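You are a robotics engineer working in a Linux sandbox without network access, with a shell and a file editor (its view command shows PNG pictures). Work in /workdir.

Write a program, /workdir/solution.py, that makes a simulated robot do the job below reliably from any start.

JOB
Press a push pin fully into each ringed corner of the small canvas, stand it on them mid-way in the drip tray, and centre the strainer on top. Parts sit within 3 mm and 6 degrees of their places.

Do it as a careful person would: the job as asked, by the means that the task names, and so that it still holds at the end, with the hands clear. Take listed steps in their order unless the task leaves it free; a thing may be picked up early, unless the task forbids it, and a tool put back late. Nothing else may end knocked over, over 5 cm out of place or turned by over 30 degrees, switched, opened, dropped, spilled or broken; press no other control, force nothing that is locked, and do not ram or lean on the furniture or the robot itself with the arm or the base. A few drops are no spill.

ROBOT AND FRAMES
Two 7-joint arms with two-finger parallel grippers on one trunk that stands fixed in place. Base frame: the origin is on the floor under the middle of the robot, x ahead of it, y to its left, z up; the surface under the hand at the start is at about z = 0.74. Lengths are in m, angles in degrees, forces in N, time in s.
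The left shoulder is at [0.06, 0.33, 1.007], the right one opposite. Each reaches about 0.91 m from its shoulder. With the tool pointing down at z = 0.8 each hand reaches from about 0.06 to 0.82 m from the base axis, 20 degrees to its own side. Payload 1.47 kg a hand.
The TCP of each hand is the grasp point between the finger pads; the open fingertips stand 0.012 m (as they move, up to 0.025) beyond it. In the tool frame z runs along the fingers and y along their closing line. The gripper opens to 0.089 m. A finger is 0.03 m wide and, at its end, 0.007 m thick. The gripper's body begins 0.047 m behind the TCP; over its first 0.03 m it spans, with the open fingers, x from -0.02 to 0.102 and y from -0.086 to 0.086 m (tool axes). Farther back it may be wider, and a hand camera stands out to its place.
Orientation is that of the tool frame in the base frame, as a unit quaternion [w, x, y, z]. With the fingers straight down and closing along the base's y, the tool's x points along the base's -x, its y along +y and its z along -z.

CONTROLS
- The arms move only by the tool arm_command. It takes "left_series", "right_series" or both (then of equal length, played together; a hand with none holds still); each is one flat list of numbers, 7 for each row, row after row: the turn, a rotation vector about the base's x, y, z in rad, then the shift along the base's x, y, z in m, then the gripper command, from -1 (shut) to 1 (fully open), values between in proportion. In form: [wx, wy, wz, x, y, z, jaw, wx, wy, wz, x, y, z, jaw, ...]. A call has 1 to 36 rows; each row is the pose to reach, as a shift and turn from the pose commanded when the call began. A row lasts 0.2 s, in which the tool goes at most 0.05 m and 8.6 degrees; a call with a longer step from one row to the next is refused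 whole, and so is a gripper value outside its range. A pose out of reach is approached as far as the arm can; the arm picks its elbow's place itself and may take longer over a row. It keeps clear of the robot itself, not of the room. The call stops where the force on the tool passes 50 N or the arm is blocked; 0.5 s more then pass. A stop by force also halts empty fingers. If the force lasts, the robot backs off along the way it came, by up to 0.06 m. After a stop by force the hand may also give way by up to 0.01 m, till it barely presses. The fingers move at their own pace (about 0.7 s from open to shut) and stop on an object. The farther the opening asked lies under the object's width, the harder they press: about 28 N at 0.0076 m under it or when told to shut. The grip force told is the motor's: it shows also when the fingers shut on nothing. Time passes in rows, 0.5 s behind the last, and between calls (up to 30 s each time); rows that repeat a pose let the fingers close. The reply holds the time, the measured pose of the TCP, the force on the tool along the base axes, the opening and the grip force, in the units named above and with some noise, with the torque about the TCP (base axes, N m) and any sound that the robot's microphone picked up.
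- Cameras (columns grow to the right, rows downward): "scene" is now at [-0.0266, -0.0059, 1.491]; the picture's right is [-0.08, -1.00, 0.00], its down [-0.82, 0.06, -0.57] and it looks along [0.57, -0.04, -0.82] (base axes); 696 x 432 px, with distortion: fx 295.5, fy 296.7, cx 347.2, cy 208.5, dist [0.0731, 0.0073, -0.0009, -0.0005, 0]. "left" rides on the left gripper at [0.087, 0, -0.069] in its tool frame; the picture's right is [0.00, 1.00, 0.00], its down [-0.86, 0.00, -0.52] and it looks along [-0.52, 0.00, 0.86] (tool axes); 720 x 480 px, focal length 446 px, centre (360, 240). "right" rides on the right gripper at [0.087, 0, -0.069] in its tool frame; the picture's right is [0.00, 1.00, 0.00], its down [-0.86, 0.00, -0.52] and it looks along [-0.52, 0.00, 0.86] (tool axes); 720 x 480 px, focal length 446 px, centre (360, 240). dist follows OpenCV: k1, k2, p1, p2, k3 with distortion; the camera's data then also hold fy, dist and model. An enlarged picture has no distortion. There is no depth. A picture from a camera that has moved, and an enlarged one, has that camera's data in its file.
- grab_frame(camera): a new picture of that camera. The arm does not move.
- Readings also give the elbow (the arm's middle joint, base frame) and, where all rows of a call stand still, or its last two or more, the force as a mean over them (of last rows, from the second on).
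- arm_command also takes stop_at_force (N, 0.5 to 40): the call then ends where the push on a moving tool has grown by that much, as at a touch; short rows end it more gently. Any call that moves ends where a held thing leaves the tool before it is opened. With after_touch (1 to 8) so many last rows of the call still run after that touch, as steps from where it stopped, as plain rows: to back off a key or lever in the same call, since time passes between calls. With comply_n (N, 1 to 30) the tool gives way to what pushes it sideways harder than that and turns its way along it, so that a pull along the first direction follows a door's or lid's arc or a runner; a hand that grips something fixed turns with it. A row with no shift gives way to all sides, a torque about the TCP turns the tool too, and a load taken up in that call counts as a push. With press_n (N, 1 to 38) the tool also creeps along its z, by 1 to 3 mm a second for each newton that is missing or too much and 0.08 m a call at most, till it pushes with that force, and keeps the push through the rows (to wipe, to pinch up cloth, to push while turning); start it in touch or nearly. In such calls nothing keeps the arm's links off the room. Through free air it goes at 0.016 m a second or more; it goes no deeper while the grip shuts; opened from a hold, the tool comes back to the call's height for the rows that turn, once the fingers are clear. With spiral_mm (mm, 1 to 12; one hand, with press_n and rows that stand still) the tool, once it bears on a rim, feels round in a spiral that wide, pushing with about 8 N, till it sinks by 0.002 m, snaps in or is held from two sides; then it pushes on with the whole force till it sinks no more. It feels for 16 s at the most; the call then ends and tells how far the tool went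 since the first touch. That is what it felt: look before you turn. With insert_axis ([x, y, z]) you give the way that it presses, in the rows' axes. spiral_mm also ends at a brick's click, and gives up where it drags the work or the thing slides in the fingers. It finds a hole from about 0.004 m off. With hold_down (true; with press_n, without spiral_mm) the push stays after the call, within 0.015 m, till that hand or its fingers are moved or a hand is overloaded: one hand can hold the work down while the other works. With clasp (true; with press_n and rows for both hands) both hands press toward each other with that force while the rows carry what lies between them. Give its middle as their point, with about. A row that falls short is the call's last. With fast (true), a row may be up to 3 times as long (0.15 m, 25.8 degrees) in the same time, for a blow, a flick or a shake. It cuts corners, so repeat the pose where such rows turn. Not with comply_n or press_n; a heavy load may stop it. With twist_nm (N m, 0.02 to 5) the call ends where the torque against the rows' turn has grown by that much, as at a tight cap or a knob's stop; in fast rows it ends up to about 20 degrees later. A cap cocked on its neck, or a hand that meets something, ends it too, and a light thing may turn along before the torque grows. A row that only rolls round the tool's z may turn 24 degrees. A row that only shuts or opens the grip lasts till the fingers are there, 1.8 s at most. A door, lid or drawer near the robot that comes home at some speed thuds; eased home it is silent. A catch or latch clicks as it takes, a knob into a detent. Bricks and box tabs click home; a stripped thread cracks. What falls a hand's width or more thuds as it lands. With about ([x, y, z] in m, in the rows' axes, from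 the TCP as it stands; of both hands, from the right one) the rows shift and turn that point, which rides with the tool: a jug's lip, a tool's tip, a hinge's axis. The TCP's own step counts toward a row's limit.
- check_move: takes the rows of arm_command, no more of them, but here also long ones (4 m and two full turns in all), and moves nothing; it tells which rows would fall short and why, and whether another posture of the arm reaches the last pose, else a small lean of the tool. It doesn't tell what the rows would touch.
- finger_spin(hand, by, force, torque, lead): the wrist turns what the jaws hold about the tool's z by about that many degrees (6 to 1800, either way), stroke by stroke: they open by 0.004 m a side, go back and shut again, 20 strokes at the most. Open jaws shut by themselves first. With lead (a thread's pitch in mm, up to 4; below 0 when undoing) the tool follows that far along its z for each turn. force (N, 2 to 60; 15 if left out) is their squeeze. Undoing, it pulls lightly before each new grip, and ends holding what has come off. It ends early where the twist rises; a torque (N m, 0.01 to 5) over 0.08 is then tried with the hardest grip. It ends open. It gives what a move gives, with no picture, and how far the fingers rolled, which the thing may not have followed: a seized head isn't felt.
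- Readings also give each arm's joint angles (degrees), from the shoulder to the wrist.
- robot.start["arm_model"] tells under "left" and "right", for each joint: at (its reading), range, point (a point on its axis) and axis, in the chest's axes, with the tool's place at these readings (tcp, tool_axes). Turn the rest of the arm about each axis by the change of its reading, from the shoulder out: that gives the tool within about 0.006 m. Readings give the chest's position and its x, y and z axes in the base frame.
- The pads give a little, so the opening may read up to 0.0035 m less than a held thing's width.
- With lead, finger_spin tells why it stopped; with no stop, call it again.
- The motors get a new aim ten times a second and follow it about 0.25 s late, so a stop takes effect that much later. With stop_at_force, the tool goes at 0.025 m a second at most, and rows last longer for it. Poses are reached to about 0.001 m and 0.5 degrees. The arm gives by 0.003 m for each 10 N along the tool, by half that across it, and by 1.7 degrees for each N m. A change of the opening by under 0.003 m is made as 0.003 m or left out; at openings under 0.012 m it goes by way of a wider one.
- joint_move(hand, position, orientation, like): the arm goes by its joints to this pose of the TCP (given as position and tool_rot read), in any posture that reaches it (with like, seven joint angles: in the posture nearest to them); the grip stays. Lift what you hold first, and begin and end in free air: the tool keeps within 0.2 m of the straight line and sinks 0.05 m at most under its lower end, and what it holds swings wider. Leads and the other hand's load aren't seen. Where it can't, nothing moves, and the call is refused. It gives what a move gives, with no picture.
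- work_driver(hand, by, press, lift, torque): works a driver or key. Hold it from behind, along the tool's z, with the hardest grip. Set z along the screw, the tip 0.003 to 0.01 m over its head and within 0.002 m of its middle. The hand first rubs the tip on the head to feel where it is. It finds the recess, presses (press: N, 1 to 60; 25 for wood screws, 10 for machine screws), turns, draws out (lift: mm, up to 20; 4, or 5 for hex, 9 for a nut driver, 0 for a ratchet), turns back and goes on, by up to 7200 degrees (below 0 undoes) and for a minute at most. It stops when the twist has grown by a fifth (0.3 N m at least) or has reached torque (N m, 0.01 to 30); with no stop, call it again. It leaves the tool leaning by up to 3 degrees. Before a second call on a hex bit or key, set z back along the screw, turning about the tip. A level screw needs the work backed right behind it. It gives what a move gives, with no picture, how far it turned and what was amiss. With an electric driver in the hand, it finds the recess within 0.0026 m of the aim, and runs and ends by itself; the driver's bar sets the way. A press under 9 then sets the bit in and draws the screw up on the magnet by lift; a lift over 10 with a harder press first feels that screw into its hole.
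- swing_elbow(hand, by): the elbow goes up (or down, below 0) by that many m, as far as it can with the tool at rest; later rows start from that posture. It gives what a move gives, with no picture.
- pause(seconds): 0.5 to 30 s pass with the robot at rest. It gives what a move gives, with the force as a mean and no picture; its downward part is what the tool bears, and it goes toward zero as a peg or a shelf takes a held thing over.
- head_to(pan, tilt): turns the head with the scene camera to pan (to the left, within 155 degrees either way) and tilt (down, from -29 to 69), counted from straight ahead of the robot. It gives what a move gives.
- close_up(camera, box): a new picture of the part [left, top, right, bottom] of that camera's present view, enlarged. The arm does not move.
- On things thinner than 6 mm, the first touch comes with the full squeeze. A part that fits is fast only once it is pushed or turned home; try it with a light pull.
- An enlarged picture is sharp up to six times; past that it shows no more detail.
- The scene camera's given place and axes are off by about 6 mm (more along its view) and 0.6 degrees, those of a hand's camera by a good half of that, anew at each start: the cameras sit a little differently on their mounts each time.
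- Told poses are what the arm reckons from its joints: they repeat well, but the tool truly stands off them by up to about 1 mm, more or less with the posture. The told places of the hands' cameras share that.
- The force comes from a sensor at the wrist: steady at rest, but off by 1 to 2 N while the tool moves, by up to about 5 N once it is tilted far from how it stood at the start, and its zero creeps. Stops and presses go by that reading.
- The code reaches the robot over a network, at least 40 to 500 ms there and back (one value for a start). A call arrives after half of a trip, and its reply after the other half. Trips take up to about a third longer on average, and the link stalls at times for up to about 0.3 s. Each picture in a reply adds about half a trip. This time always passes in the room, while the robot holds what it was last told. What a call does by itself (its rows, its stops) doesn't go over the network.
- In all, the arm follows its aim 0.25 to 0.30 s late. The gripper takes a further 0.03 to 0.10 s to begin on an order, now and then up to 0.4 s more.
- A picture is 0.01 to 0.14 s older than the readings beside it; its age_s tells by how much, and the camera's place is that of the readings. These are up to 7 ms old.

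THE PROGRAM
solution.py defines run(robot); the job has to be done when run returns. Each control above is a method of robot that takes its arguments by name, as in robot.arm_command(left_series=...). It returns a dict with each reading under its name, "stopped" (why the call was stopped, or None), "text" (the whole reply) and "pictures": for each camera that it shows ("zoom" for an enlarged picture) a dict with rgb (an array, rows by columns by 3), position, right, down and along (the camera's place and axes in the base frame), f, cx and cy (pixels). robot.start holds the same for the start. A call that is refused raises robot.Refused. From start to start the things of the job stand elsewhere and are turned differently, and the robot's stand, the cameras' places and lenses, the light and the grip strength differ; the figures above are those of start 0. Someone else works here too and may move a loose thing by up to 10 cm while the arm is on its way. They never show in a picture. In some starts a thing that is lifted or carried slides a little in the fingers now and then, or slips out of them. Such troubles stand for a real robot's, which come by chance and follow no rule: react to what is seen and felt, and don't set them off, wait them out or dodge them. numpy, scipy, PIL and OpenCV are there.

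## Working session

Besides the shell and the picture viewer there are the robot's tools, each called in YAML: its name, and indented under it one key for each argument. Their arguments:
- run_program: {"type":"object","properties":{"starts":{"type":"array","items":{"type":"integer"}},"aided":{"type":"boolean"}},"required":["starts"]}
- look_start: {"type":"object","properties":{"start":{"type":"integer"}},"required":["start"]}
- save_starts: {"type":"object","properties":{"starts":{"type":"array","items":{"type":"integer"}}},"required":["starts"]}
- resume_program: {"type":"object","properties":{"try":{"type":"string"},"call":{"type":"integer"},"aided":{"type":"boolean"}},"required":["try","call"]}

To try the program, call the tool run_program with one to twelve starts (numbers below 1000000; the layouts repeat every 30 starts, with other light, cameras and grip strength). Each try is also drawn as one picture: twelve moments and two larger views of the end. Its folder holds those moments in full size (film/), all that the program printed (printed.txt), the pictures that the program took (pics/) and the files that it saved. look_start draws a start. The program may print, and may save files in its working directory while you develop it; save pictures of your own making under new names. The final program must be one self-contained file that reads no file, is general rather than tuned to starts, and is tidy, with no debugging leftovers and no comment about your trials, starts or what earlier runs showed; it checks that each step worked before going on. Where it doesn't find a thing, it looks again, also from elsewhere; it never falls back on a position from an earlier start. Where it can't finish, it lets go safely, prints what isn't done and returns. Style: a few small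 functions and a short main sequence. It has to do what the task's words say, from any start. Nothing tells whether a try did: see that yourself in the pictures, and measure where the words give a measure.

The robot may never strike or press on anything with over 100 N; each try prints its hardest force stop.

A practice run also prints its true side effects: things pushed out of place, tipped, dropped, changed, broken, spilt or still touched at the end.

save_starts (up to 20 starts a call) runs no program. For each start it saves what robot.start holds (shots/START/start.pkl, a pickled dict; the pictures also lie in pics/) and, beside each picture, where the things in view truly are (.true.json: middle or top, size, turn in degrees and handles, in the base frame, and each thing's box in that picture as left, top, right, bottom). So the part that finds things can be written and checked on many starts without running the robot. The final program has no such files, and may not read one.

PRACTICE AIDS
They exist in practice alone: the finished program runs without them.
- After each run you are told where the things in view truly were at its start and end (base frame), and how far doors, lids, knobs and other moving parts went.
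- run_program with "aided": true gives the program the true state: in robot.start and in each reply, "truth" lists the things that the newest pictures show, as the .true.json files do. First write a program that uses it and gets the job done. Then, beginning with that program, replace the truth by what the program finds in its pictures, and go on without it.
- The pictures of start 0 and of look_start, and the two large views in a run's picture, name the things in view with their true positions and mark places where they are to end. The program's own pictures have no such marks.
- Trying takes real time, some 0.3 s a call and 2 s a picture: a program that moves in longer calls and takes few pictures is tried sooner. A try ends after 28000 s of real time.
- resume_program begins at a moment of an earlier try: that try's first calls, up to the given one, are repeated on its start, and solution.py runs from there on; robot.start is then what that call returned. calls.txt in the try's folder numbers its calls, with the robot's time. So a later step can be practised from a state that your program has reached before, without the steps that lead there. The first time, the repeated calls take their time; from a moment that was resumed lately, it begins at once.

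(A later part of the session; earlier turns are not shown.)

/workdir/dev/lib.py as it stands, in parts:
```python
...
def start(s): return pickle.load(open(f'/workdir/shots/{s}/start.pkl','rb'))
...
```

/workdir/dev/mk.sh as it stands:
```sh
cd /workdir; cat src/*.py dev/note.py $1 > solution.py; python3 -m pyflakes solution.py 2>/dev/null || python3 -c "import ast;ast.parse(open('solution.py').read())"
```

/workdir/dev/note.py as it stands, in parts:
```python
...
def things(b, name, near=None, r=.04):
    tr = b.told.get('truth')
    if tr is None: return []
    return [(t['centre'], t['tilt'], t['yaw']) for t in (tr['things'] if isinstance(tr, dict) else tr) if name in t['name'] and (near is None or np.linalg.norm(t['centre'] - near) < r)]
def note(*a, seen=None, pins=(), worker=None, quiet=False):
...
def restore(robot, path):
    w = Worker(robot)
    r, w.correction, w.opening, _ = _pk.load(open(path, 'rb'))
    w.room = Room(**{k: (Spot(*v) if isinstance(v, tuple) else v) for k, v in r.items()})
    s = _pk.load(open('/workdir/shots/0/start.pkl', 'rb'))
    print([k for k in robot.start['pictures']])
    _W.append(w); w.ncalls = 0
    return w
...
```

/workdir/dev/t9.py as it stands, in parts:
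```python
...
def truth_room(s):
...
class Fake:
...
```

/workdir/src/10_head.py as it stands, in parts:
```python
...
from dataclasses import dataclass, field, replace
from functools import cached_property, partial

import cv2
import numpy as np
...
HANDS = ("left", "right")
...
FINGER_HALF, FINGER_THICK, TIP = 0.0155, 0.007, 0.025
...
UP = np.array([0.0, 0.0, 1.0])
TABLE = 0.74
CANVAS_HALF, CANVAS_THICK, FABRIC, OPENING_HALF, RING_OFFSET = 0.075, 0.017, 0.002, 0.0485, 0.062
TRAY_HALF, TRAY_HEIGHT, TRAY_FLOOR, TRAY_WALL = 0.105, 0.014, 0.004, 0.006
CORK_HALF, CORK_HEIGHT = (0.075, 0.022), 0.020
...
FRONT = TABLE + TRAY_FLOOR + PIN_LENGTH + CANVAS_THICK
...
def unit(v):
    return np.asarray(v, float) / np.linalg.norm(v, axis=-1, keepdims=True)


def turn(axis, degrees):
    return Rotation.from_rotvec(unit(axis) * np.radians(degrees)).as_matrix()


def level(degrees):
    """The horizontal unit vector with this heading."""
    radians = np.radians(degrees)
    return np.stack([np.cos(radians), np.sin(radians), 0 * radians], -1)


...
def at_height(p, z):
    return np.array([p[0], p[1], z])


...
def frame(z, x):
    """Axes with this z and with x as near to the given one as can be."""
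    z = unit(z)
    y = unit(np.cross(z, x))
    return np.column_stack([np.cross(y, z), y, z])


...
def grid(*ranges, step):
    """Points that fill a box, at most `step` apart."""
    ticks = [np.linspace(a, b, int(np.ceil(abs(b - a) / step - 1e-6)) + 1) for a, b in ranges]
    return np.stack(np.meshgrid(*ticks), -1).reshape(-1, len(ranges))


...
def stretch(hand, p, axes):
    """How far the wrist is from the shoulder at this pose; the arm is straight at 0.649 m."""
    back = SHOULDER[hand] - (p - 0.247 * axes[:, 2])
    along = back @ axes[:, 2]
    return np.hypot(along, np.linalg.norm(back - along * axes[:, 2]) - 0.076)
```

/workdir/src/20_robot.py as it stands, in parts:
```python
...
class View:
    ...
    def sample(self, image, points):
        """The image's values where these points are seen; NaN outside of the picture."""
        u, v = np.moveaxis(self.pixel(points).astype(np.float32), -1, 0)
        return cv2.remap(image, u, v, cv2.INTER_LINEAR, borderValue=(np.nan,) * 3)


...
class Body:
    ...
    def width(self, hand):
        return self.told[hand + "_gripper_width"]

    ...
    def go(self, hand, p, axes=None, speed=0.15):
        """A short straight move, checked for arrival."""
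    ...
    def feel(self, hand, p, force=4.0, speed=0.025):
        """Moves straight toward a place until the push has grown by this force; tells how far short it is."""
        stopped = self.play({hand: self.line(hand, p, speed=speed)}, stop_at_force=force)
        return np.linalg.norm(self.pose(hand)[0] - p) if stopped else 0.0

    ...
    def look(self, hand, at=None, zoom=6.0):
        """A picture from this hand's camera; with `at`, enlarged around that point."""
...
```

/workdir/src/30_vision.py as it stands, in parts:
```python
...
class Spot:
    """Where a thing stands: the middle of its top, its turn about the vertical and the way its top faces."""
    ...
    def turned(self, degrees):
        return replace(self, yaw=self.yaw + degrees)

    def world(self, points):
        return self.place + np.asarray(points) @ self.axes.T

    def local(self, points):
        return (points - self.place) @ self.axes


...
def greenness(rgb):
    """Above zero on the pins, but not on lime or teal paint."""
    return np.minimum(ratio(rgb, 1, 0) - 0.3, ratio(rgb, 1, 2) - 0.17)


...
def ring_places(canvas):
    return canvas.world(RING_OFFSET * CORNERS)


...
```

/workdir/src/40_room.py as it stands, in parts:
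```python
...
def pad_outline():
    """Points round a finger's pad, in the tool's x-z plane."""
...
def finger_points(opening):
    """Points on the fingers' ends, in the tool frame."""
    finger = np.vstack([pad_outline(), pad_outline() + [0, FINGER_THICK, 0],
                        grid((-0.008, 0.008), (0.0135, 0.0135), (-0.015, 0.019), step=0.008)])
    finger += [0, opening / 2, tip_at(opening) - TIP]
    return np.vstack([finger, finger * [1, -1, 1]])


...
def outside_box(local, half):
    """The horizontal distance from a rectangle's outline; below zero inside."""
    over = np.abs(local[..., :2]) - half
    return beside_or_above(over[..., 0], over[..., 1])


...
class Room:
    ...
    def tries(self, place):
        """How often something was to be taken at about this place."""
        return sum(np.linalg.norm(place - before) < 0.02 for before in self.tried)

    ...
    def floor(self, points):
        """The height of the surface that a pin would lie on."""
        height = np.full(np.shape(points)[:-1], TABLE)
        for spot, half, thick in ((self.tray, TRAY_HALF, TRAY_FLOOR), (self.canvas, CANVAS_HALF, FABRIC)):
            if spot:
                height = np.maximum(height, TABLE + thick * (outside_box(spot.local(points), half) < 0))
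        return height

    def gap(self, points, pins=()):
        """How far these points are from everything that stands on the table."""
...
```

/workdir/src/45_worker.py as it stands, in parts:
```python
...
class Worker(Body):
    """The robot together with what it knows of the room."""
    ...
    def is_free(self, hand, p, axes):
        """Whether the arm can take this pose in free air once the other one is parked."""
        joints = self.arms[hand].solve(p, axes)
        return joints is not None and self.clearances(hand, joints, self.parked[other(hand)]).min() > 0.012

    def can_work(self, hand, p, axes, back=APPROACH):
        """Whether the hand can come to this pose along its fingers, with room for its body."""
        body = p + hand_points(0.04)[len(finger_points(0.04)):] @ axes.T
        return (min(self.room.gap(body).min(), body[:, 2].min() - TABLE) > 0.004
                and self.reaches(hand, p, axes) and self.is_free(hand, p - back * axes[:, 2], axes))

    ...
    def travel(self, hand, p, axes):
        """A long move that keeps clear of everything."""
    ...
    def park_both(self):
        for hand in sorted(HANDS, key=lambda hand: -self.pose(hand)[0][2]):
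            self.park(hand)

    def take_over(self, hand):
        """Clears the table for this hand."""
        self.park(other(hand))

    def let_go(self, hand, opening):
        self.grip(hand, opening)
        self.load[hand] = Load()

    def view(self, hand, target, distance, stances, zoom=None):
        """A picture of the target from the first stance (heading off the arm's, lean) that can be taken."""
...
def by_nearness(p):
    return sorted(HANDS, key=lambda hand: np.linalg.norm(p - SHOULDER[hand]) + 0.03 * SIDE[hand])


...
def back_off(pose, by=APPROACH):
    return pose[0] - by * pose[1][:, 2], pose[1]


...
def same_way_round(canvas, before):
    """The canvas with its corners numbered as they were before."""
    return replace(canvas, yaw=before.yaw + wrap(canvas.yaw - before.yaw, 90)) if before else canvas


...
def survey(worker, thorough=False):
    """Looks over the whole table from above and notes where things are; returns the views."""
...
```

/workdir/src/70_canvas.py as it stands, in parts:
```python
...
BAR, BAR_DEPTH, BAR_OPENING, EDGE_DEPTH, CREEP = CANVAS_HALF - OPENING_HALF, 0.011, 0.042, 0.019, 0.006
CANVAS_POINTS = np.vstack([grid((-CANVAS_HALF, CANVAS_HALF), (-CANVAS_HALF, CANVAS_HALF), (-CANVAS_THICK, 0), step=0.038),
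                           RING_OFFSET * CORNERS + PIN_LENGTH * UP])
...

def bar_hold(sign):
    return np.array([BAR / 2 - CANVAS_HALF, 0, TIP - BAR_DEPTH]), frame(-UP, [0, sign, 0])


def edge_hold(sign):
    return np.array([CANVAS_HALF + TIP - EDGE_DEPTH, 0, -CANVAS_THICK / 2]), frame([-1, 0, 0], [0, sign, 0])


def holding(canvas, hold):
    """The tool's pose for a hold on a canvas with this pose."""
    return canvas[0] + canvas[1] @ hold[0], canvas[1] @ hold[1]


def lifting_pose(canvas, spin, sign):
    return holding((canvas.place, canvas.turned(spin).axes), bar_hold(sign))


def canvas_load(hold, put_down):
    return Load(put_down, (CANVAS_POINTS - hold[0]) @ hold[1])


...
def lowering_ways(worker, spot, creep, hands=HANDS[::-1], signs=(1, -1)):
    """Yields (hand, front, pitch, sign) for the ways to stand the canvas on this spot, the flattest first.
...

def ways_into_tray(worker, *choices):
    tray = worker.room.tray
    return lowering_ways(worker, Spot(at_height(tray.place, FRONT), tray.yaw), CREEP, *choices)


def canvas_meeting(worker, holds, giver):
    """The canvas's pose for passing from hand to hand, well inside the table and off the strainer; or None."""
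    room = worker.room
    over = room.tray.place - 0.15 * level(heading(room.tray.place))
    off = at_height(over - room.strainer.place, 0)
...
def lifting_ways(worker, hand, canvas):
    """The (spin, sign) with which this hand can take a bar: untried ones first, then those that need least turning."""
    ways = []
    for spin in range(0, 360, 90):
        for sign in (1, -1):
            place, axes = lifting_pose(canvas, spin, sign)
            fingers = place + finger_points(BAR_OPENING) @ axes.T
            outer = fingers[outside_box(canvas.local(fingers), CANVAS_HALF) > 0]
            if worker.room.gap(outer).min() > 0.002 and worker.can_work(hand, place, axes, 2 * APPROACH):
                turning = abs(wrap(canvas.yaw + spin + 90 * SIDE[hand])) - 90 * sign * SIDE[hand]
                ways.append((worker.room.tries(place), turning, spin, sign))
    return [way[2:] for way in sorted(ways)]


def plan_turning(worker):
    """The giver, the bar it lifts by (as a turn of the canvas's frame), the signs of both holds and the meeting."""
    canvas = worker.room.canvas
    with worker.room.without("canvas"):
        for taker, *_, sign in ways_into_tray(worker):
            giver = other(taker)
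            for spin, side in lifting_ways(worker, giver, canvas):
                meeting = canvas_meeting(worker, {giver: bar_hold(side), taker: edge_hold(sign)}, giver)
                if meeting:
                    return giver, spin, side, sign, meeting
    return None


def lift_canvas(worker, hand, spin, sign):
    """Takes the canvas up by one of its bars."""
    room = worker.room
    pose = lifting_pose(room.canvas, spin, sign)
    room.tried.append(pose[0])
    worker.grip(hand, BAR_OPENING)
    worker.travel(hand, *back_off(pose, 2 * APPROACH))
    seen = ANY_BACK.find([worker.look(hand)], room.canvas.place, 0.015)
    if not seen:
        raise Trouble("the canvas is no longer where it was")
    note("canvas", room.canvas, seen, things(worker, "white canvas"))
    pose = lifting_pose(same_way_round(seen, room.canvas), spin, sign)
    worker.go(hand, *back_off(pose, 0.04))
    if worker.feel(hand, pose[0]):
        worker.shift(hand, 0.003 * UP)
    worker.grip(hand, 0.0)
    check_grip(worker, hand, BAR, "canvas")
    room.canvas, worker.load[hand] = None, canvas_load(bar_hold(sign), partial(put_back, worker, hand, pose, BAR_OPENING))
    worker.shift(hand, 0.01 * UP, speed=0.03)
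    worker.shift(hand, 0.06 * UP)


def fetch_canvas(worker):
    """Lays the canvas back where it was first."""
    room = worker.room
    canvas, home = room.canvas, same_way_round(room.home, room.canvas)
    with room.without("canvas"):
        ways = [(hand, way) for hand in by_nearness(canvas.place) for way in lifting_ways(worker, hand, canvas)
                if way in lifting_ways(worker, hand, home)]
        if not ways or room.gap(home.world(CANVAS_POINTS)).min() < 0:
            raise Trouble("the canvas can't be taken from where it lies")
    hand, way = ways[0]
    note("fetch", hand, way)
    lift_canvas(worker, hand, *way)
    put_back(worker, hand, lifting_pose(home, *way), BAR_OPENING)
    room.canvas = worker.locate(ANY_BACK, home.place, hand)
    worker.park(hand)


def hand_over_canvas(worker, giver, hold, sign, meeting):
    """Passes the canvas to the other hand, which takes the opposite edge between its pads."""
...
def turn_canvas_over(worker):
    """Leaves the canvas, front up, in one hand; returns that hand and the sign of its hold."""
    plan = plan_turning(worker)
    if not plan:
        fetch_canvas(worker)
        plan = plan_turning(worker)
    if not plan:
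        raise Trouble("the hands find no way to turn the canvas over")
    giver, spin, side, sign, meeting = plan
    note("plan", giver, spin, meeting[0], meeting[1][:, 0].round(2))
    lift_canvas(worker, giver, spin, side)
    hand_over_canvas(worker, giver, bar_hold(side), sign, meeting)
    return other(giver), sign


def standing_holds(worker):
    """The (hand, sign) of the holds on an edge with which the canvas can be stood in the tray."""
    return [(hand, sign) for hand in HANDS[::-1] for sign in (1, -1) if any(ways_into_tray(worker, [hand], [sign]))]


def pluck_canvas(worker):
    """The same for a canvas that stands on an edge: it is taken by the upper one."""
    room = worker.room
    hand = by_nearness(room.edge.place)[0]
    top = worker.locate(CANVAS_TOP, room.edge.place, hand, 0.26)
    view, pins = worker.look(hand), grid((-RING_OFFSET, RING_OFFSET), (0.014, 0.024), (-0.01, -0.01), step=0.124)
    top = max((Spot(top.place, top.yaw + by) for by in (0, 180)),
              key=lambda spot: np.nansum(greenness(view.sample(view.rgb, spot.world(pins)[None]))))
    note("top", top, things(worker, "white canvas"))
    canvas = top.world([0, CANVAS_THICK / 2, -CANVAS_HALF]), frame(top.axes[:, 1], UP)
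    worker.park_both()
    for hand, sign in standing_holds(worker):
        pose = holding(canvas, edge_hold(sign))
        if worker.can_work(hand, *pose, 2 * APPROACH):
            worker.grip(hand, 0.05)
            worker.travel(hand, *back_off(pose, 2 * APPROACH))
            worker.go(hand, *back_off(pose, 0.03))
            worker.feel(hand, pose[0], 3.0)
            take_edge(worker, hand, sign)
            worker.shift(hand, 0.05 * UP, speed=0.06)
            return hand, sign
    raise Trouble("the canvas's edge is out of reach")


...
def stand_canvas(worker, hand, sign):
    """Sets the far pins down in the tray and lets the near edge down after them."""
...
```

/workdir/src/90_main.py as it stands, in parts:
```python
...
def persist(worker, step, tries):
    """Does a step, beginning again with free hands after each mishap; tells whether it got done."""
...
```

```bash
cd /workdir && python - <<'E'
def sub(p,a,b):
    s=open(p).read(); assert s.count(a)==1,(p,a,s.count(a)); open(p,'w').write(s.replace(a,b))
sub('src/70_canvas.py','''    view, pins = worker.look(hand), grid((-RING_OFFSET, RING_OFFSET), (0.014, 0.024), (-0.01, -0.01), step=0.124)
    top = max((Spot(top.place, top.yaw + by) for by in (0, 180)),
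              key=lambda spot: np.nansum(greenness(view.sample(view.rgb, spot.world(pins)[None]))))
    note("top", top, things(worker, "white canvas"))
    canvas = top.world([0, CANVAS_THICK / 2, -CANVAS_HALF]), frame(top.axes[:, 1], UP)
''','''    view, pins = worker.look(hand), grid((-RING_OFFSET, RING_OFFSET), (0.014, 0.024), (-0.01, -0.01), step=0.124)
    top = max(top, top.turned(180), key=lambda spot: np.nansum(greenness(view.sample(view.rgb, spot.world(pins)[None]))))
    note("top", top, top.normal, things(worker, "white canvas"))
    axes = frame(np.cross(UP, top.axes[:, 0]), top.normal)
    canvas = top.place + axes @ [-CANVAS_HALF, 0, CANVAS_THICK / 2], axes
''')
E
cat dev/f7.py; cat > dev/f10.py <<'E'
def run(robot):
    import os
    src = open('/workdir/dev/resume_from').read().strip()
    w = restore(robot, f'/workdir/runs/{src}/pins.pkl')
    s = _pk.load(open(f'/workdir/shots/{int(src.split("start")[1]) % 30}/start.pkl', 'rb'))
    robot.start['pictures'] = {**s['pictures'], **robot.start['pictures']}
    w.opening = {h: w.width(h) for h in HANDS}
    w.room.home = w.room.home or w.room.canvas; w.room.canvas = None
    print(persist(w, stack_up, 10))
    persist(w, Worker.park_both, 2)
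E
sh dev/mk.sh dev/f10.py; echo 028_start9 > dev/resume_from; sed -n '383,388p' runs/028_start9/calls.txt; sed -n '374,378p' runs/028_start27/calls.txt
```

```text
def run(robot):
    w = restore(robot, '/workdir/runs/023_start22/centred.pkl')
    s = _pk.load(open('/workdir/shots/22/start.pkl', 'rb'))
    robot.start['pictures'] = {**s['pictures'], **robot.start['pictures']}
    hand = 'left'
    w.opening = {h: FULL_OPENING for h in HANDS}
    measure_standing(w)
    sg = 1
    for off, opening, depth in [(0, .023, .003), (0, .023, .0055), (0, .023, .008), (0, .023, .011), (0, .023, .016),
                                (45, .023, .005), (45, .023, .010), (45, .023, .016), (90, .023, .006), (90, .023, .016), (25, .023, .016), (0, 0, .008)]:
        front = w.room.front
        yaw = wrap(front.yaw, 90); way = level(yaw + 90 * sg)
        axes = pointing(yaw - off)
        pts = finger_points(opening) @ axes.T
        pts = pts[pts[:, 2] < pts[:, 2].min() + depth + 1e-4]
        model = (pts @ way).max()
        mid = pts[pts @ way > model - .001].mean(0); mid = at_height(mid - (mid @ way) * way, 0)
        edge = front.place - CANVAS_HALF * way
        end = edge - (model - .004) * way - mid + (TIP - depth) * UP
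        start = end - .016 * way
        w.travel(hand, *back_off((start, axes)))
        w.grip(hand, opening)
        w.go(hand, start, axes, speed=.06)
        w.settle(hand, start, axes)
        w.go(hand, end, axes, speed=.012)
        w.settle(hand, end, axes)
        p = w.pose(hand)[0]; wd = w.width(hand)
        w.go(hand, start, axes, speed=.05)
        w.go(hand, *back_off((start, axes)))
        w.grip(hand, FULL_OPENING)
        measure_standing(w)
        reach = (w.room.front.place - CANVAS_HALF * way - p) @ way
        note('PROBE', off, wd, depth, 'real depth', round(1e3 * (FRONT - p[2] + TIP), 1), 'model', round(1e3 * model, 1), 'real', round(1e3 * reach, 1), 'moved', round(1e3 * (w.room.front.place - front.place) @ way, 1))
        sg = -sg
383 541.1 s arm_command
384 542.2 s arm_command
385 544.2 s joint_move
386 545.7 s arm_command
387 545.8 s grab_frame
388 548.2 s joint_move
374 541.5 s arm_command
375 542.6 s arm_command
376 544.6 s joint_move
377 546.0 s arm_command
378 546.2 s grab_frame
```

resume_program:
  try: "028_start9"
  call: 385
  aided: true

```text
start 9: the program ran to its end; ended at 944 s after 202 calls; force stops 0; side effects: none; picture: runs/032_start9/film.png
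truly, at the start (base frame, m): small white canvas middle [0.502, -0.023, 0.748], turned 3.0 degrees; pouring strainer middle [0.738, -0.057, 0.757], turned 166.0 degrees; large push pin middle [0.624, 0.134, 0.751], turned 25.0 degrees; large push pin middle [0.691, 0.147, 0.751], turned 90.0 degrees; large push pin middle [0.624, -0.044, 0.747], turned 16.0 degrees; large push pin middle [0.666, 0.044, 0.751], turned -127.0 degrees; cork block middle [0.485, 0.147, 0.75], turned 0.0 degrees; canvas leaflet middle [0.617, 0.364, 0.873], turned -3.0 degrees; drip tray middle [0.705, 0.102, 0.747], turned 0.0 degrees
truly, at the end (base frame, m): small white canvas middle [0.774, 0.015, 0.773], turned 174.0 degrees; pouring strainer middle [0.738, -0.057, 0.757], turned 166.0 degrees; large push pin middle [0.719, 0.085, 0.778], turned 70.0 degrees; large push pin middle [0.706, -0.037, 0.795], turned 120.0 degrees; large push pin middle [0.829, -0.051, 0.796], turned 76.0 degrees; large push pin middle [0.842, 0.071, 0.778], turned 106.0 degrees; canvas leaflet middle [0.617, 0.364, 0.873], turned -3.0 degrees; cork block middle [0.485, 0.147, 0.75], turned 0.0 degrees
[]
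Mishap: the canvas can't be taken from where it lies.
Mishap: the canvas can't be taken from where it lies.
Mishap: the canvas can't be taken from where it lies.
Mishap: the canvas can't be taken from where it lies.
Mishap: the canvas can't be taken from where it lies.
Mishap: the canvas can't be taken from where it lies.
Mishap: the canvas can't be taken from where it lies.
Mishap: the canvas can't be taken from where it lies.
Mishap: the canvas can't be taken from where it lies.
Mishap: the canvas can't be taken from where it lies.
False
```

```bash
cd /workdir && cut -c1-230 runs/032_start9/log.txt; echo 028_start27 > dev/resume_from
```

```text
[19 571s r340] survey Spot([774.8  18.5],83.7,z777.8,t8.0) None None Spot([705.6 102.7],0.3) Spot([738.2 -59.3],0.0) Spot([484.5 145.6],180.2) Spot([608.1 268.8],-3.0) 7
[20 580s r344] TROUBLE the canvas can't be taken from where it lies
[39 612s r373] survey Spot([774.5  18.5],83.7,z777.5,t8.0) None None Spot([705.7 102.8],0.3) Spot([737.7 -59.3],0.0) Spot([486.8 145.7],180.4) Spot([608.1 268.9],-3.0) 7
[40 621s r378] TROUBLE the canvas can't be taken from where it lies
[59 653s r406] survey Spot([774.4  18.7],83.7,z777.7,t8.0) None None Spot([705.7 102.7],0.3) Spot([738.5 -59.7],0.0) Spot([486.5 145.8],180.5) Spot([610.  268.6],-3.0) 7
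[60 661s r410] TROUBLE the canvas can't be taken from where it lies
[79 690s r437] survey Spot([774.5  18.4],83.6,z778.0,t8.0) None None Spot([705.6 102.8],0.3) Spot([737.8 -59.3],0.0) Spot([486.1 145.4],180.3) Spot([608.  268.7],-3.0) 7
[80 699s r441] TROUBLE the canvas can't be taken from where it lies
[99 731s r469] survey Spot([774.6  18.8],83.7,z778.0,t8.1) None None Spot([705.6 102.9],0.3) Spot([737.8 -59.2],0.0) Spot([485.1 145.8],180.3) Spot([608.1 268.7],-3.0) 7
[100 739s r472] TROUBLE the canvas can't be taken from where it lies
[119 768s r501] survey Spot([774.8  18.8],83.7,z777.8,t8.0) None None Spot([706.  103.1],0.3) Spot([738.3 -59.2],0.0) Spot([484.8 146.1],180.4) Spot([610.1 268.8],-3.0) 7
[120 779s r506] TROUBLE the canvas can't be taken from where it lies
[139 813s r534] survey Spot([774.2  18.5],83.7,z777.9,t8.1) None None Spot([705.6 103. ],0.3) Spot([737.5 -59.3],0.0) Spot([484.9 145.9],180.2) Spot([610.1 268.8],-3.0) 7
[140 822s r538] TROUBLE the canvas can't be taken from where it lies
[159 854s r566] survey Spot([774.9  18.9],83.7,z777.9,t8.0) None None Spot([705.4 102.9],0.3) Spot([738.2 -59.1],0.0) Spot([484.8 145.8],180.3) Spot([610.1 268.8],-3.0) 7
[160 862s r570] TROUBLE the canvas can't be taken from where it lies
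[179 893s r599] survey Spot([775.   18.8],83.7,z778.2,t8.0) None None Spot([705.6 102.7],0.3) Spot([738.2 -59.1],0.0) Spot([486.4 145.5],180.4) Spot([610.  268.6],-3.0) 7
[180 902s r603] TROUBLE the canvas can't be taken from where it lies
[199 932s r631] survey Spot([774.3  18.7],83.7,z777.8,t8.0) None None Spot([705.8 102.6],0.3) Spot([737.6 -59.3],0.0) Spot([486.5 146. ],180.5) Spot([608.1 268.9],-3.0) 7
[200 941s r635] TROUBLE the canvas can't be taken from where it lies
```

resume_program:
  try: "028_start27"
  call: 376
  aided: true

```text
start 27: the program ran to its end; ended at 1111 s after 206 calls; force stops 0; side effects: prep canvas on the floor; push pin on the floor; push pin on the floor; picture: runs/033_start27/film.png
truly, at the start (base frame, m): small white canvas middle [0.466, -0.015, 0.748], turned -139.0 degrees; pouring strainer middle [0.574, -0.263, 0.757], turned 176.0 degrees; large push pin middle [0.623, 0.011, 0.747], turned 153.0 degrees; large push pin middle [0.664, -0.104, 0.751], turned 166.0 degrees; large push pin middle [0.37, 0.053, 0.747], turned -54.0 degrees; large push pin middle [0.643, -0.059, 0.751], turned 151.0 degrees; cork block middle [0.553, 0.079, 0.75], turned -45.0 degrees; drip tray middle [0.677, -0.108, 0.747], turned -45.0 degrees; medium divider middle [0.776, -0.362, 0.775], turned -45.0 degrees; short divider middle [0.799, -0.34, 0.775], turned -45.0 degrees
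truly, at the end (base frame, m): small white canvas middle [0.259, 0.033, 0.052], turned -45.0 degrees; pouring strainer middle [0.574, -0.263, 0.757], turned 176.0 degrees
[]
Mishap: the right hand doesn't hold the canvas.
Mishap: the canvas is not to be seen.
Mishap: the canvas is not to be seen.
Mishap: the canvas is not to be seen.
Mishap: the canvas is not to be seen.
Mishap: the canvas is not to be seen.
Mishap: the canvas is not to be seen.
Mishap: the canvas is not to be seen.
Mishap: the canvas is not to be seen.
Mishap: the canvas is not to be seen.
False
```

```bash
cd /workdir && cut -c1-230 runs/033_start27/log.txt
```

```text
[11 558s r361] survey None Spot([353.   -2.6],8.2,z786.5,t24.6) None Spot([ 679.5 -107.7],45.8) Spot([ 575.4 -261.3],0.0) Spot([554.8  80.8],135.1) Spot([771.8  97.7],-46.6) 4
[14 569s r367] front Spot([352.1   1.3],8.6,z776.1,t23.7) [([0.354, 0.0, 0.769], 156, -169.0)]
[15 572s r369] scoop right Spot([352.1   1.3],8.6,z776.1,t23.7) 37 1
[22 589s r382] heard: thud, thud, thud
[22 589s r382] TROUBLE the right hand doesn't hold the canvas
[43 628s r448] TROUBLE the canvas is not to be seen
[63 690s r520] TROUBLE the canvas is not to be seen
[83 746s r604] TROUBLE the canvas is not to be seen
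[103 803s r679] TROUBLE the canvas is not to be seen
[123 858s r751] TROUBLE the canvas is not to be seen
[143 913s r821] TROUBLE the canvas is not to be seen
[163 971s r903] TROUBLE the canvas is not to be seen
[183 1029s r978] TROUBLE the canvas is not to be seen
[203 1086s r1050] TROUBLE the canvas is not to be seen
```

```bash
cd /workdir && for f in $(grep -l "left the tool\|doesn't hold\|holds no pin" runs/0[12]*/log.txt); do echo "== $f"; grep -B2 -A2 -m2 "left the tool\|doesn't hold\|holds no pin" $f | grep -v "^--" | cut -c1-170 | head -6; done 2>/dev/null | head -70
cat > dev/t31.py <<'E'
import sys; sys.path.insert(0,'dev')
from lib import *
class R: 
    Refused=Exception
    def __init__(s,k): s.start=start(k)
note=lambda *a,**k:None
w=Worker(R(9))
S=lambda x,y,z,yaw:Spot(np.array([x/1e3,y/1e3,z]),yaw)
r=w.room; r.tray=S(705.6,102.7,.753,.3); r.strainer=S(738.2,-59.3,.7603,0); r.cork=S(484.5,145.6,.76,180.2); r.leaflet=S(608.1,268.8,.74,-3)
c=S(774.8,18.5,.7778,83.7); c.normal=unit([0,.14,1]); home=same_way_round(S(503.6,-17.5,.757,3),c)
for h in HANDS: print(h,lifting_ways(w,h,c),lifting_ways(w,h,home))
print(r.gap(home.world(CANVAS_POINTS)).min())
for h in HANDS:
  for spin in range(0,360,90):
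    for sign in (1,-1):
        place,axes=lifting_pose(c,spin,sign); fingers=place+finger_points(BAR_OPENING)@axes.T
        outer=fingers[outside_box(c.local(fingers),CANVAS_HALF)>0]
        print(h,spin,sign,round(1e3*r.gap(outer).min(),1),round(stretch(h,place,axes),3),w.can_work(h,place,axes,.12),w.can_work(h,place,axes,.06))
E
python dev/t31.py
```

```text
== runs/021_start6/log.txt
[324 446s r620] checkpoint centred
[327 450s r624] strainer Spot([ 572.6 -274.6],-0.0) Spot([ 571.5 -274.9],-0.0) 0.85 [([0.573, -0.274, 0.757], 0, -107.0)]
[333 456s r631] TROUBLE the right hand doesn't hold the strainer
== runs/023_start10/log.txt
[428 652s r771] lower ('right', array([0.5985, 0.0506, 0.781 ]), 180.25084613187806, 39, 1)
[429 654s r773] heard: thud, thud, thud
[429 654s r773] STOP stopped (right hand): the held thing left the tool; the commanded pose is now the measured one
[429 654s r773] TROUBLE the right arm was held up on its way (stopped (right hand): the held thing left the tool; the commanded pose is now the measured one)
[442 670s r792] survey Spot([ 454.1 -156.6],33.0) None Spot([606.2  50.1],0.6) Spot([ 684.3 -153.5],0.0) Spot([385.9  98.5],0.1) Spot([556.  224.3],1.4) 4
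[443 678s r795] plan left 270 [ 0.4541 -0.1566  0.88  ] [[0.0, 1.0, -0.0], [-0.71, 0.0, 0.71], [0.71, 0.0, 0.71]]
== runs/023_start16/log.txt
[417 640s r777] plan left 270 [ 0.4367 -0.0259  0.88  ] [[0.24, 0.94, -0.24], [-0.66, 0.34, 0.66], [0.71, 0.0, 0.71]]
[420 644s r782] canvas Spot([436.7 -25.9],16.4) Spot([435.2 -25.5],16.3)
[425 653s r790] STOP stopped in row 4 (left hand): the held thing left the tool; the commanded pose is now the measured one
[429 662s r797] TROUBLE the left hand doesn't hold the canvas
[444 687s r821] survey Spot([430.2 -14.6],14.1) None Spot([657.1 100.8],-0.3) Spot([599.8 -83.9],-0.0) Spot([435.7 146.9],-0.5) Spot([546.  310.6],-4.7) 4
[445 695s r824] plan left 270 [ 0.4302 -0.0146  0.88  ] [[0.24, 0.94, -0.24], [-0.66, 0.34, 0.66], [0.71, 0.0, 0.71]]
== runs/023_start8/log.txt
[446 605s r782] lower ('right', array([0.603 , 0.0472, 0.781 ]), 269.2744465115922, 39, -1)
[447 606s r785] heard: thud
[447 606s r785] STOP stopped (right hand): the held thing left the tool; the commanded pose is now the measured one
[447 606s r785] TROUBLE the right arm was held up on its way (stopped (right hand): the held thing left the tool; the commanded pose is now the measured one)
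[460 624s r808] survey Spot([ 461.3 -103.7],9.6) None Spot([601.9  53.9],-1.0) Spot([ 697.2 -129. ],0.0) Spot([384.   98.8],0.1) Spot([556.  251.6],-6.7) 4
[461 631s r812] plan left 270 [ 0.4613 -0.1037  0.88  ] [[0.0, 1.0, -0.0], [-0.71, 0.0, 0.71], [0.71, 0.0, 0.71]]
== runs/024_start8/log.txt
[0 605s r459] 10 [0.6039 0.0156 0.9105] [ 0.0007  0.7771 -0.6293] [0.038 0.338 0.344 0.208 0.533]
[1 606s r461] heard: thud
[1 606s r461] STOP stopped in row 3 (right hand): the held thing left the tool; the commanded pose is now the measured one
[2 606s r462] 0 stopped in row 3 (right hand): the held thing left the tool; the commanded pose is now the measured one 0.0 [ 0.   0.2 -0.8] [0.07, -0.02, 0.0] [array([  
== runs/028_start21/log.txt
[367 487s r512] plan left 180 [0.5468 0.0704 0.88  ] [ 0.24 -0.66  0.71]
[370 491s r516] canvas Spot([514.8 -18.8],88.5,z767.8,t7.9) Spot([513.1 -16.4],88.2,z764.2,t6.8) [([0.514, -0.019, 0.762], 8, -91.0)]
[373 497s r520] STOP stopped in row 2 (left hand): the held thing left the tool; the commanded pose is now the measured one
[373 497s r520] TROUBLE the left hand doesn't hold the canvas
[387 516s r540] survey Spot([519.  -18.4],91.4,z766.0,t6.5) None Spot([678.  -37.5],45.3) Spot([ 511.7 -120. ],0.0) Spot([554.6 149.6],135.0) Spot([765.3 127.1],-49.8) 4
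[388 523s r543] plan left 90 [0.5457 0.067  0.88  ] [ 0.24 -0.66  0.71]
== runs/028_start26/log.txt
[381 485s r498] plan left 180 [0.459 0.078 0.88 ] [ 0.   -0.71  0.71]
[384 488s r500] canvas Spot([371.3 -16.4],86.7,z753.2,t0.2) Spot([373.7 -14.6],86.8,z755.0,t0.1) [([0.372, -0.016, 0.748], 0, 87.0)]
[389 496s r507] STOP stopped in row 3 (left hand): the held thing left the tool; the commanded pose is now the measured one
[391 499s r509] DROP 0.0 [0.3778 0.0468 0.84  ]
[391 499s r509] TROUBLE dev drop
== runs/028_start27/log.txt
[333 476s r488] canvas Spot([471.  -12.7],41.0,z755.1,t0.1) Spot([470.1 -13.2],41.0,z756.4,t0.2) [([0.47, -0.014, 0.748], 0, -139.0)]
[339 485s r496] heard: thud
[339 485s r496] STOP stopped (left hand): the held thing left the tool; the commanded pose is now the measured one
[339 485s r496] TROUBLE the left arm was held up on its way (stopped (left hand): the held thing left the tool; the commanded pose is now the measured one)
[352 502s r516] survey Spot([463.9 -29.8],27.6,z755.4,t0.1) None Spot([ 679.7 -107.3],45.8) Spot([ 575.2 -260.1],0.0) Spot([555.  81.],135.2) Spot([771.   96.9],-46.7) 4
[353 509s r519] plan left 180 [ 0.5295 -0.0757  0.88  ] [ 0.   -0.71  0.71]
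== runs/028_start8/log.txt
[449 610s r616] plan left 180 [0.4553 0.0394 0.88  ] [ 0.24 -0.66  0.71]
[452 614s r620] canvas Spot([450.6 -17.6],14.7,z762.6,t6.4) Spot([448.2 -17.2],14.7,z764.4,t5.6) [([0.45, -0.018, 0.758], 6, -75.0)]
[457 620s r624] STOP stopped in row 1 (left hand): the held thing left the tool; the commanded pose is now the measured one
[457 620s r624] TROUBLE the left hand did not get to its place (stopped in row 1 (left hand): the held thing left the tool; the commanded pose is now the measured one)
[471 639s r642] survey Spot([449.8 -16.9],14.8,z762.5,t6.5) None Spot([604.5  52.1],-0.2) Spot([ 697.1 -128.7],0.0) Spot([384.3  99.3],-0.1) Spot([556.  251.7],-6.8) 4
[472 646s r644] plan left 0 [0.4551 0.0392 0.88  ] [ 0.   -0.71  0.71]
left [(270, 1), (270, -1)] [(180, 1), (90, 1), (270, 1), (0, 1), (180, -1), (90, -1), (270, -1), (0, -1)]
right [] [(0, -1), (270, -1), (90, -1), (180, -1), (0, 1), (270, 1), (90, 1), (180, 1)]
0.024476345165980642
left 0 1 4.7 0.709 False False
left 0 -1 4.7 0.709 False False
left 90 1 47.5 0.75 False False
left 90 -1 47.5 0.75 False False
left 180 1 6.0 0.677 False False
left 180 -1 6.0 0.677 False False
left 270 1 17.2 0.631 True True
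left 270 -1 17.2 0.631 True True
right 0 1 4.7 0.704 False False
right 0 -1 4.7 0.704 False False
right 90 1 47.5 0.788 False False
right 90 -1 47.5 0.788 False False
right 180 1 6.0 0.773 False False
right 180 -1 6.0 0.773 False False
right 270 1 17.2 0.687 False False
right 270 -1 17.2 0.687 False False
```

```bash
cd /workdir && python - <<'E'
def sub(p,a,b):
    s=open(p).read(); assert s.count(a)==1,(p,a,s.count(a)); open(p,'w').write(s.replace(a,b))
f='src/70_canvas.py'
sub(f,'''def bar_hold(sign):
    return np.array([BAR / 2 - CANVAS_HALF, 0, TIP - BAR_DEPTH]), frame(-UP, [0, sign, 0])
''','''def bar_hold(sign, lean):
    axes = turn(level(0), lean) @ frame(-UP, [0, sign, 0])
    return np.array([BAR / 2 - CANVAS_HALF, -TIP * axes[1, 2], -BAR_DEPTH - (pad_outline() @ axes[2]).min()]), axes
''')
sub(f,'''def lifting_pose(canvas, spin, sign):
    return holding((canvas.place, canvas.turned(spin).axes), bar_hold(sign))
''','''def lifting_pose(canvas, spin, grip):
    return holding((canvas.place, canvas.turned(spin).axes), bar_hold(*grip))
''')
sub(f,'''    """The (spin, sign) with which this hand can take a bar: untried ones first, then those that need least turning."""
    ways = []
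    for spin in range(0, 360, 90):
        for sign in (1, -1):
            place, axes = lifting_pose(canvas, spin, sign)
''','''    """The (spin, grip) with which this hand can take a bar: untried ones first, then upright ones that turn least."""
    ways = []
    for spin, sign in product(range(0, 360, 90), (1, -1)):
        for lean in (0, 22, -22):
            place, axes = lifting_pose(canvas, spin, (sign, lean))
''')
sub(f,'''                ways.append((worker.room.tries(place), turning, spin, sign))
    return [way[2:] for way in sorted(ways)]
''','''                ways.append((worker.room.tries(place), abs(lean), turning, spin, (sign, lean)))
    return [way[3:] for way in sorted(ways)]
''')
sub(f,'''the signs of both holds and the meeting."""''','''both grips and the meeting; or None."""''')
sub(f,'''            for spin, side in lifting_ways(worker, giver, canvas):
                meeting = canvas_meeting(worker, {giver: bar_hold(side), taker: edge_hold(sign)}, giver)
                if meeting:
                    return giver, spin, side, sign, meeting
''','''            for spin, grip in lifting_ways(worker, giver, canvas):
                meeting = canvas_meeting(worker, {giver: bar_hold(*grip), taker: edge_hold(sign)}, giver)
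                if meeting:
                    return giver, spin, grip, sign, meeting
''')
sub(f,"        for taker, *_, sign in ways_into_tray(worker):\n","        for taker, sign in dict.fromkeys((way[0], way[-1]) for way in ways_into_tray(worker)):\n")
sub(f,"def lift_canvas(worker, hand, spin, sign):","def lift_canvas(worker, hand, spin, grip):")
sub(f,"    pose = lifting_pose(room.canvas, spin, sign)","    pose = lifting_pose(room.canvas, spin, grip)")
sub(f,"room.canvas), spin, sign)","room.canvas), spin, grip)")
sub(f,"canvas_load(bar_hold(sign), partial(put_back","canvas_load(bar_hold(*grip), partial(put_back")
sub(f,'''    giver, spin, side, sign, meeting = plan
    note("plan", giver, spin, meeting[0], meeting[1][:, 0].round(2))
    lift_canvas(worker, giver, spin, side)
    hand_over_canvas(worker, giver, bar_hold(side), sign, meeting)
''','''    giver, spin, grip, sign, meeting = plan
    note("plan", giver, spin, grip, meeting[0], meeting[1][:, 0].round(2))
    lift_canvas(worker, giver, spin, grip)
    hand_over_canvas(worker, giver, bar_hold(*grip), sign, meeting)
''')
sub(f,'''        ways = [(hand, way) for hand in by_nearness(canvas.place) for way in lifting_ways(worker, hand, canvas)
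                if way in lifting_ways(worker, hand, home)]
''','''        fitting = {hand: lifting_ways(worker, hand, home) for hand in by_nearness(canvas.place)}
        ways = [(hand, way) for hand in fitting for way in lifting_ways(worker, hand, canvas) if way in fitting[hand]]
''')
sub(f,'''def standing_holds(worker):
    """The (hand, sign) of the holds on an edge with which the canvas can be stood in the tray."""
    return [(hand, sign) for hand in HANDS[::-1] for sign in (1, -1) if any(ways_into_tray(worker, [hand], [sign]))]


''','')
sub(f,'''def ways_into_tray(worker, *choices):
    tray = worker.room.tray
    return lowering_ways(worker, Spot(at_height(tray.place, FRONT), tray.yaw), CREEP, *choices)
''','''def ways_into_tray(worker, *choices):
    tray = worker.room.tray
    return lowering_ways(worker, Spot(at_height(tray.place, FRONT), tray.yaw), CREEP, *choices)


def standing_holds(worker):
    """The (hand, sign) of the holds on an edge with which the canvas can be stood in the tray, the best first."""
    return list(dict.fromkeys((hand, sign) for hand, _, _, sign in ways_into_tray(worker)))
''')
sub(f,"dict.fromkeys((way[0], way[-1]) for way in ways_into_tray(worker)):","standing_holds(worker):")
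sub('src/10_head.py','from functools import cached_property, partial\n','from functools import cached_property, partial\nfrom itertools import product\n')
E
grep -n "product" src/*.py
cat > dev/t33.py <<'E'
exec(open("/workdir/dev/t15.py").read().split("\nif __name__")[0])
import sys
from multiprocessing import Pool
def one(s):
    rng=np.random.default_rng(s); w=Worker(Fake(start(s))); w.n=0; w.room=r=truth_room(s); w.park_both(); r.home=r.canvas; out=[]
    t0=time.time(); p=plan_turning(w); out.append(f'{p[0]} {p[2]} {time.time()-t0:.1f}s')
    r.canvas=None; holds=standing_holds(w); out.append(str([h[0][0]+str(h[1]) for h in holds]))
    for k in range(8):
        while True:
            f=rng.uniform(.2,1.1); place=f*r.tray.place+(1-f)*r.home.place+rng.normal(0,.055,3); yaw=rng.uniform(0,90)
            if r.leaflet.local(place)[1]<-.09 and r.cork and outside_box(r.cork.local(place),CORK_HALF)>.08 and np.linalg.norm((place-r.strainer.place)[:2])>.115: break
        tag=f'({place[0]:.2f},{place[1]:.2f})'
        if k%2:
            r.canvas=Spot(at_height(place,.765),yaw,unit([*rng.normal(0,.05,2),1]))
            p=plan_turning(w)
            if p: out.append('B' if p[2][1]==0 else 'Bl')
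            else:
                c=r.canvas; home=same_way_round(r.home,c); r.canvas=None
                fit={h:lifting_ways(w,h,home) for h in HANDS}
                out.append('Bf' if any(x in fit[h] for h in HANDS for x in lifting_ways(w,h,c)) else 'B-FAIL'+tag)
            r.canvas=None
        else:
            front=Spot(at_height(place,FRONT),yaw); feet=ring_places(front); z=r.floor(feet)
            z=np.where(r.gap(at_height(feet.T*1,0).T if 0 else np.c_[feet[:,:2],[TABLE+.005]*4])<.005,TABLE+TRAY_HEIGHT,z)
            A=np.c_[feet[:,:2]-place[:2],np.ones(4)]; c=np.linalg.lstsq(A,z,rcond=None)[0]; c[2]+=(z-A@c).max()
            front=Spot(at_height(place,c[2]+.037),yaw,unit([-c[0],-c[1],1]))
            ways=[x for x in lowering_ways(w,front,0)]
            out.append('S' if any((x[0],x[-1]) in holds for x in ways) else ('S-other' if ways else 'S-FAIL')+tag)
    return f'{s} '+' '.join(out)+f' {time.time()-t0:.0f}s'
with Pool(2) as p:
    for r in p.imap(one,range(30)): print(r,flush=True)
E
timeout 570 python dev/t33.py
```

```text
src/10_head.py:5:from itertools import product
src/30_vision.py:107:        count, total, squares, inside, product = (
src/30_vision.py:112:        score = (product - total * inside / count) / np.sqrt(np.maximum(spread, 1e-3))
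src/70_canvas.py:106:    for spin, sign in product(range(0, 360, 90), (1, -1)):multiprocessing.pool.RemoteTraceback: 
"""
Traceback (most recent call last):
  File "/workdir/dev/t33.py", line 5, in one
    rng=np.random.default_rng(s); w=Worker(Fake(start(s))); w.n=0; w.room=r=truth_room(s); w.park_both(); r.home=r.canvas; out=[]
                                                                            ~~~~~~~~~~^^^
  File "<string>", line 11, in truth_room
AttributeError: 'NoneType' object has no attribute 'world'
"""

The above exception was the direct cause of the following exception:

Traceback (most recent call last):
  File "/workdir/dev/t33.py", line 31, in <module>
    for r in p.imap(one,range(30)): print(r,flush=True)
             ~~~~~~^^^^^^^^^^^^^^^
AttributeError: 'NoneType' object has no attribute 'world'
```

```bash
cd /workdir && sed -n 1,16p dev/t9.py | cut -c1-250; sed -i 's/count, total, squares, inside, product = (/count, total, squares, inside, overlap = (/; s/score = (product - total/score = (overlap - total/' src/30_vision.py
```

```text
exec(open('/workdir/dev/lib.py').read())
import time,sys
def note(*a,**k): pass
def truth_room(s):
    th={}
    for c in ['scene','left','right']:
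        for t in json.load(open(f'/workdir/shots/{s}/pics/000_{c}.true.json'))['things']: th[t['name']]=t
    def sp(n,z):
        t=th.get(n); return t and Spot(at_height(t['centre'],TABLE+z),t['yaw'])
    r=Room(sp('small white canvas',CANVAS_THICK),sp('drip tray',.013),sp('pouring strainer',.02),sp('cork block',.02))
    if r.tray is None: r.tray=Spot(at_height(r.cork.world([.22,-.045,0]),.753),r.cork.yaw)
    t=th.get('canvas leaflet')
    if t: r.leaflet=Spot(Spot(at_height(t['centre'],TABLE),t['yaw']).world([0,-.1,0]),t['yaw'])
    return r
class Fake:
    def __init__(s,st): s.start=st
```

```bash
cd /workdir && sed -i "s/r=Room(sp('small white canvas',CANVAS_THICK),sp('drip tray',.013),sp('pouring strainer',.02),sp('cork block',.02))/r=Room(canvas=sp('small white canvas',CANVAS_THICK),tray=sp('drip tray',.013),strainer=sp('pouring strainer',.02),cork=sp('cork block',.02))/" dev/t9.py && sed -i 's/and r.cork and outside_box(r.cork.local(place),CORK_HALF)>.08 and np.linalg.norm((place-r.strainer.place)\[:2\])>.115/and (not r.cork or outside_box(r.cork.local(place),CORK_HALF)>.08) and (not r.strainer or np.linalg.norm((place-r.strainer.place)[:2])>.115)/; s/if r.leaflet.local(place)\[1\]<-.09/if (not r.leaflet or r.leaflet.local(place)[1]<-.09)/' dev/t33.py && timeout 570 python dev/t33.py
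```

```text
0 left (1, 0) 1.2s ['r-1', 'l1', 'l-1', 'r1'] S Bl S B S B S B 10s
1 left (1, 0) 1.1s ['r-1', 'r1', 'l1', 'l-1'] S B S B S B S B 10s
2 left (1, 0) 1.2s ['r-1', 'r1', 'l-1', 'l1'] S B S B S B S B 10s
3 left (1, 0) 0.8s ['r1', 'l-1', 'l1'] S B S B S B S B 8s
4 left (1, 0) 0.7s ['r1'] S B S-other(0.67,-0.09) Bf S B S B 6s
5 left (1, 0) 0.8s ['r-1', 'r1', 'l-1', 'l1'] S B S B S B S B 8s
6 left (1, 0) 0.7s ['r-1', 'r1'] S B S B S B S Bl 6s
7 left (1, 0) 0.9s ['r-1', 'r1', 'l1'] S B S B S B S B 8s
8 left (1, 0) 1.0s ['r-1', 'r1', 'l-1', 'l1'] S B S B S B S B 10s
9 left (1, 0) 0.7s ['r1', 'r-1', 'l1'] S B S B S B S B 6s
10 left (1, 0) 1.0s ['r-1', 'r1', 'l-1', 'l1'] S B S B S B S B 8s
11 left (1, 0) 1.1s ['r-1', 'r1', 'l-1', 'l1'] S B S B S B S B 9s
12 left (1, 0) 0.8s ['r1', 'l-1', 'r-1', 'l1'] S B S B S B S B 8s
13 left (1, 0) 1.0s ['r-1', 'r1', 'l-1', 'l1'] S B S B S B S B 9s
14 left (1, 0) 0.6s ['r1'] S B S Bl S B S-other(0.65,-0.08) B 5s
15 left (1, 0) 1.0s ['r-1', 'l1', 'l-1', 'r1'] S B S B S B S B 8s
16 left (1, 0) 1.0s ['r-1', 'r1', 'l-1', 'l1'] S B S B S B S B 8s
17 left (1, 0) 0.8s ['r1', 'l-1', 'l1', 'r-1'] S B S-FAIL(0.60,0.11) B S B S B 7s
18 left (1, 0) 1.0s ['r-1', 'r1', 'l-1', 'l1'] S B S B S B S B 8s
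19 left (1, 0) 0.7s ['r1', 'r-1', 'l1'] S B S B S B S B 7s
20 left (1, 0) 0.6s ['r1'] S Bl S B S B S B 6s
21 left (1, 0) 0.9s ['r-1', 'l1', 'l-1', 'r1'] S Bl S B S B S B 10s
22 left (1, 0) 0.8s ['r1', 'l-1', 'r-1', 'l1'] S B S B S B S B 8s
23 left (1, 0) 1.1s ['r-1', 'r1', 'l-1', 'l1'] S B S B S B S B 9s
24 left (1, 0) 0.7s ['r-1', 'r1'] S B S Bl S Bl S Bl 7s
25 left (1, 0) 1.0s ['r-1', 'r1', 'l-1', 'l1'] S B S B S B S B 8s
26 left (1, 0) 1.0s ['r-1', 'r1', 'l-1', 'l1'] S B S B S B S B 8s
27 left (1, 0) 0.7s ['r1', 'r-1'] S B S Bl S-FAIL(0.61,-0.15) B S B 6s
28 left (1, 0) 1.0s ['r-1', 'r1', 'l1'] S B S B S B S Bl 8s
29 left (1, 0) 0.7s ['r-1', 'r1', 'l1', 'l-1'] S B S B S B S B 7s
```

```bash
cd /workdir && grep "checkpoint" runs/028_start9/log.txt runs/028_start24/log.txt; cat > dev/f11.py <<'E'
MAXT = 12
def on_edge(w, hand, sign, x, y, yaw, lean):
    w.take_over(hand)
    for off in (0, 180):
        axes = frame(level(yaw + off), UP); axes = turn(axes[:, 1], -lean) @ axes
        pose = holding((np.array([x, y, TABLE + CANVAS_HALF + .03]), axes), edge_hold(sign))
        if w.is_free(hand, *pose): break
    w.travel(hand, *pose)
    w.feel(hand, pose[0] - .06 * UP, 2.5)
    w.let_go(hand, .06); w.go(hand, *back_off(w.pose(hand), .08), speed=.05)
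    w.room.front = None
    note('PLACED')
def run(robot):
    w = restore(robot, '/workdir/runs/028_start9/pins.pkl')
    s = _pk.load(open('/workdir/shots/9/start.pkl', 'rb'))
    robot.start['pictures'] = {**s['pictures'], **robot.start['pictures']}
    w.opening = {h: w.width(h) for h in HANDS}
    survey(w); w.park_both()
    held = turn_canvas_over(w)
    for spec in ((.52, -.03, 20, 0), (.66, .06, 100, 15), (.55, 0, 140, 15)):
        on_edge(w, *held, *spec)
        survey(w); w.park_both()
        if not w.room.edge: break
        held = pluck_canvas(w)
    stand_canvas(w, *held)
    print(persist(w, stack_up, 3))
    persist(w, Worker.park_both, 2)
E
sh dev/mk.sh dev/f11.py
```

```text
runs/028_start9/log.txt:[31 58s r62] checkpoint ready
runs/028_start9/log.txt:[314 432s r449] checkpoint pins
runs/028_start24/log.txt:[31 60s r70] checkpoint ready
runs/028_start24/log.txt:[287 412s r425] checkpoint pins
```

resume_program:
  try: "028_start9"
  call: 314
  aided: true

```text
start 9: the program crashed; ended at 596 s after 81 calls; force stops 0; side effects: none; picture: runs/034_start9/film.png
truly, at the start (base frame, m): small white canvas middle [0.502, -0.023, 0.748], turned 3.0 degrees; pouring strainer middle [0.738, -0.057, 0.757], turned 166.0 degrees; large push pin middle [0.624, 0.134, 0.751], turned 25.0 degrees; large push pin middle [0.691, 0.147, 0.751], turned 90.0 degrees; large push pin middle [0.624, -0.044, 0.747], turned 16.0 degrees; large push pin middle [0.666, 0.044, 0.751], turned -127.0 degrees; cork block middle [0.485, 0.147, 0.75], turned 0.0 degrees; canvas leaflet middle [0.617, 0.364, 0.873], turned -3.0 degrees; drip tray middle [0.705, 0.102, 0.747], turned 0.0 degrees
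truly, at the end (base frame, m): small white canvas middle [0.613, 0.005, 0.771], turned -148.0 degrees; pouring strainer middle [0.739, -0.058, 0.757], turned 166.0 degrees; canvas leaflet middle [0.617, 0.364, 0.873], turned -3.0 degrees; cork block middle [0.485, 0.147, 0.75], turned 0.0 degrees
[]
Traceback (most recent call last):
  File "solution.py", line 2146, in run
    stand_canvas(w, *held)
    ~~~~~~~~~~~~^^^^^^^^^^
  File "solution.py", line 1803, in stand_canvas
    raise Trouble("the hand finds no way to stand the canvas in the tray")
<run_path>.Trouble: the hand finds no way to stand the canvas in the tray
```

```bash
cd /workdir && cut -c1-230 runs/034_start9/log.txt | grep -v peek
```

```text
[11 447s r355] survey Spot([504.  -16.1],3.1,z753.9,t0.2) None None Spot([705.5 102.4],0.3) Spot([738.  -56.8],0.0) Spot([486.6 145.6],0.8) Spot([610.  268.6],-3.0) 4
[12 454s r358] plan left 270 (1, 0) [0.5571 0.0808 0.88  ] [ 0.   -0.71  0.71]
[15 458s r361] canvas Spot([504.  -16.1],3.1,z753.9,t0.2) Spot([503.9 -16.6],3.3,z754.9,t0.2) [([0.503, -0.017, 0.748], 0, 3.0)]
[35 490s r392] PLACED
[54 525s r438] survey None None Spot([527.6 -27.3],110.4,z891.0,t3.1) Spot([705.2 102.4],0.3) Spot([738.1 -56.6],0.0) Spot([485.5 145.6],180.2) Spot([608.1 268.8],-3.0) 7
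[58 545s r448] top Spot([528.9 -29.6],110.3,z892.4,t5.9) [ 0.0431 -0.093   0.9947] [([0.528, -0.028, 0.815], 90, 110.0)]
[69 568s r464] PLACED
[80 586s r483] survey None Spot([614.6   5.1],32.6,z779.6,t1.5) None Spot([705.7 102.7],0.4) Spot([738.1 -57. ],0.0) Spot([486.5 146. ],0.5) Spot([608.1 268.8],-3.0) 4
[81 596s r486] TROUBLE the hand finds no way to stand the canvas in the tray
```

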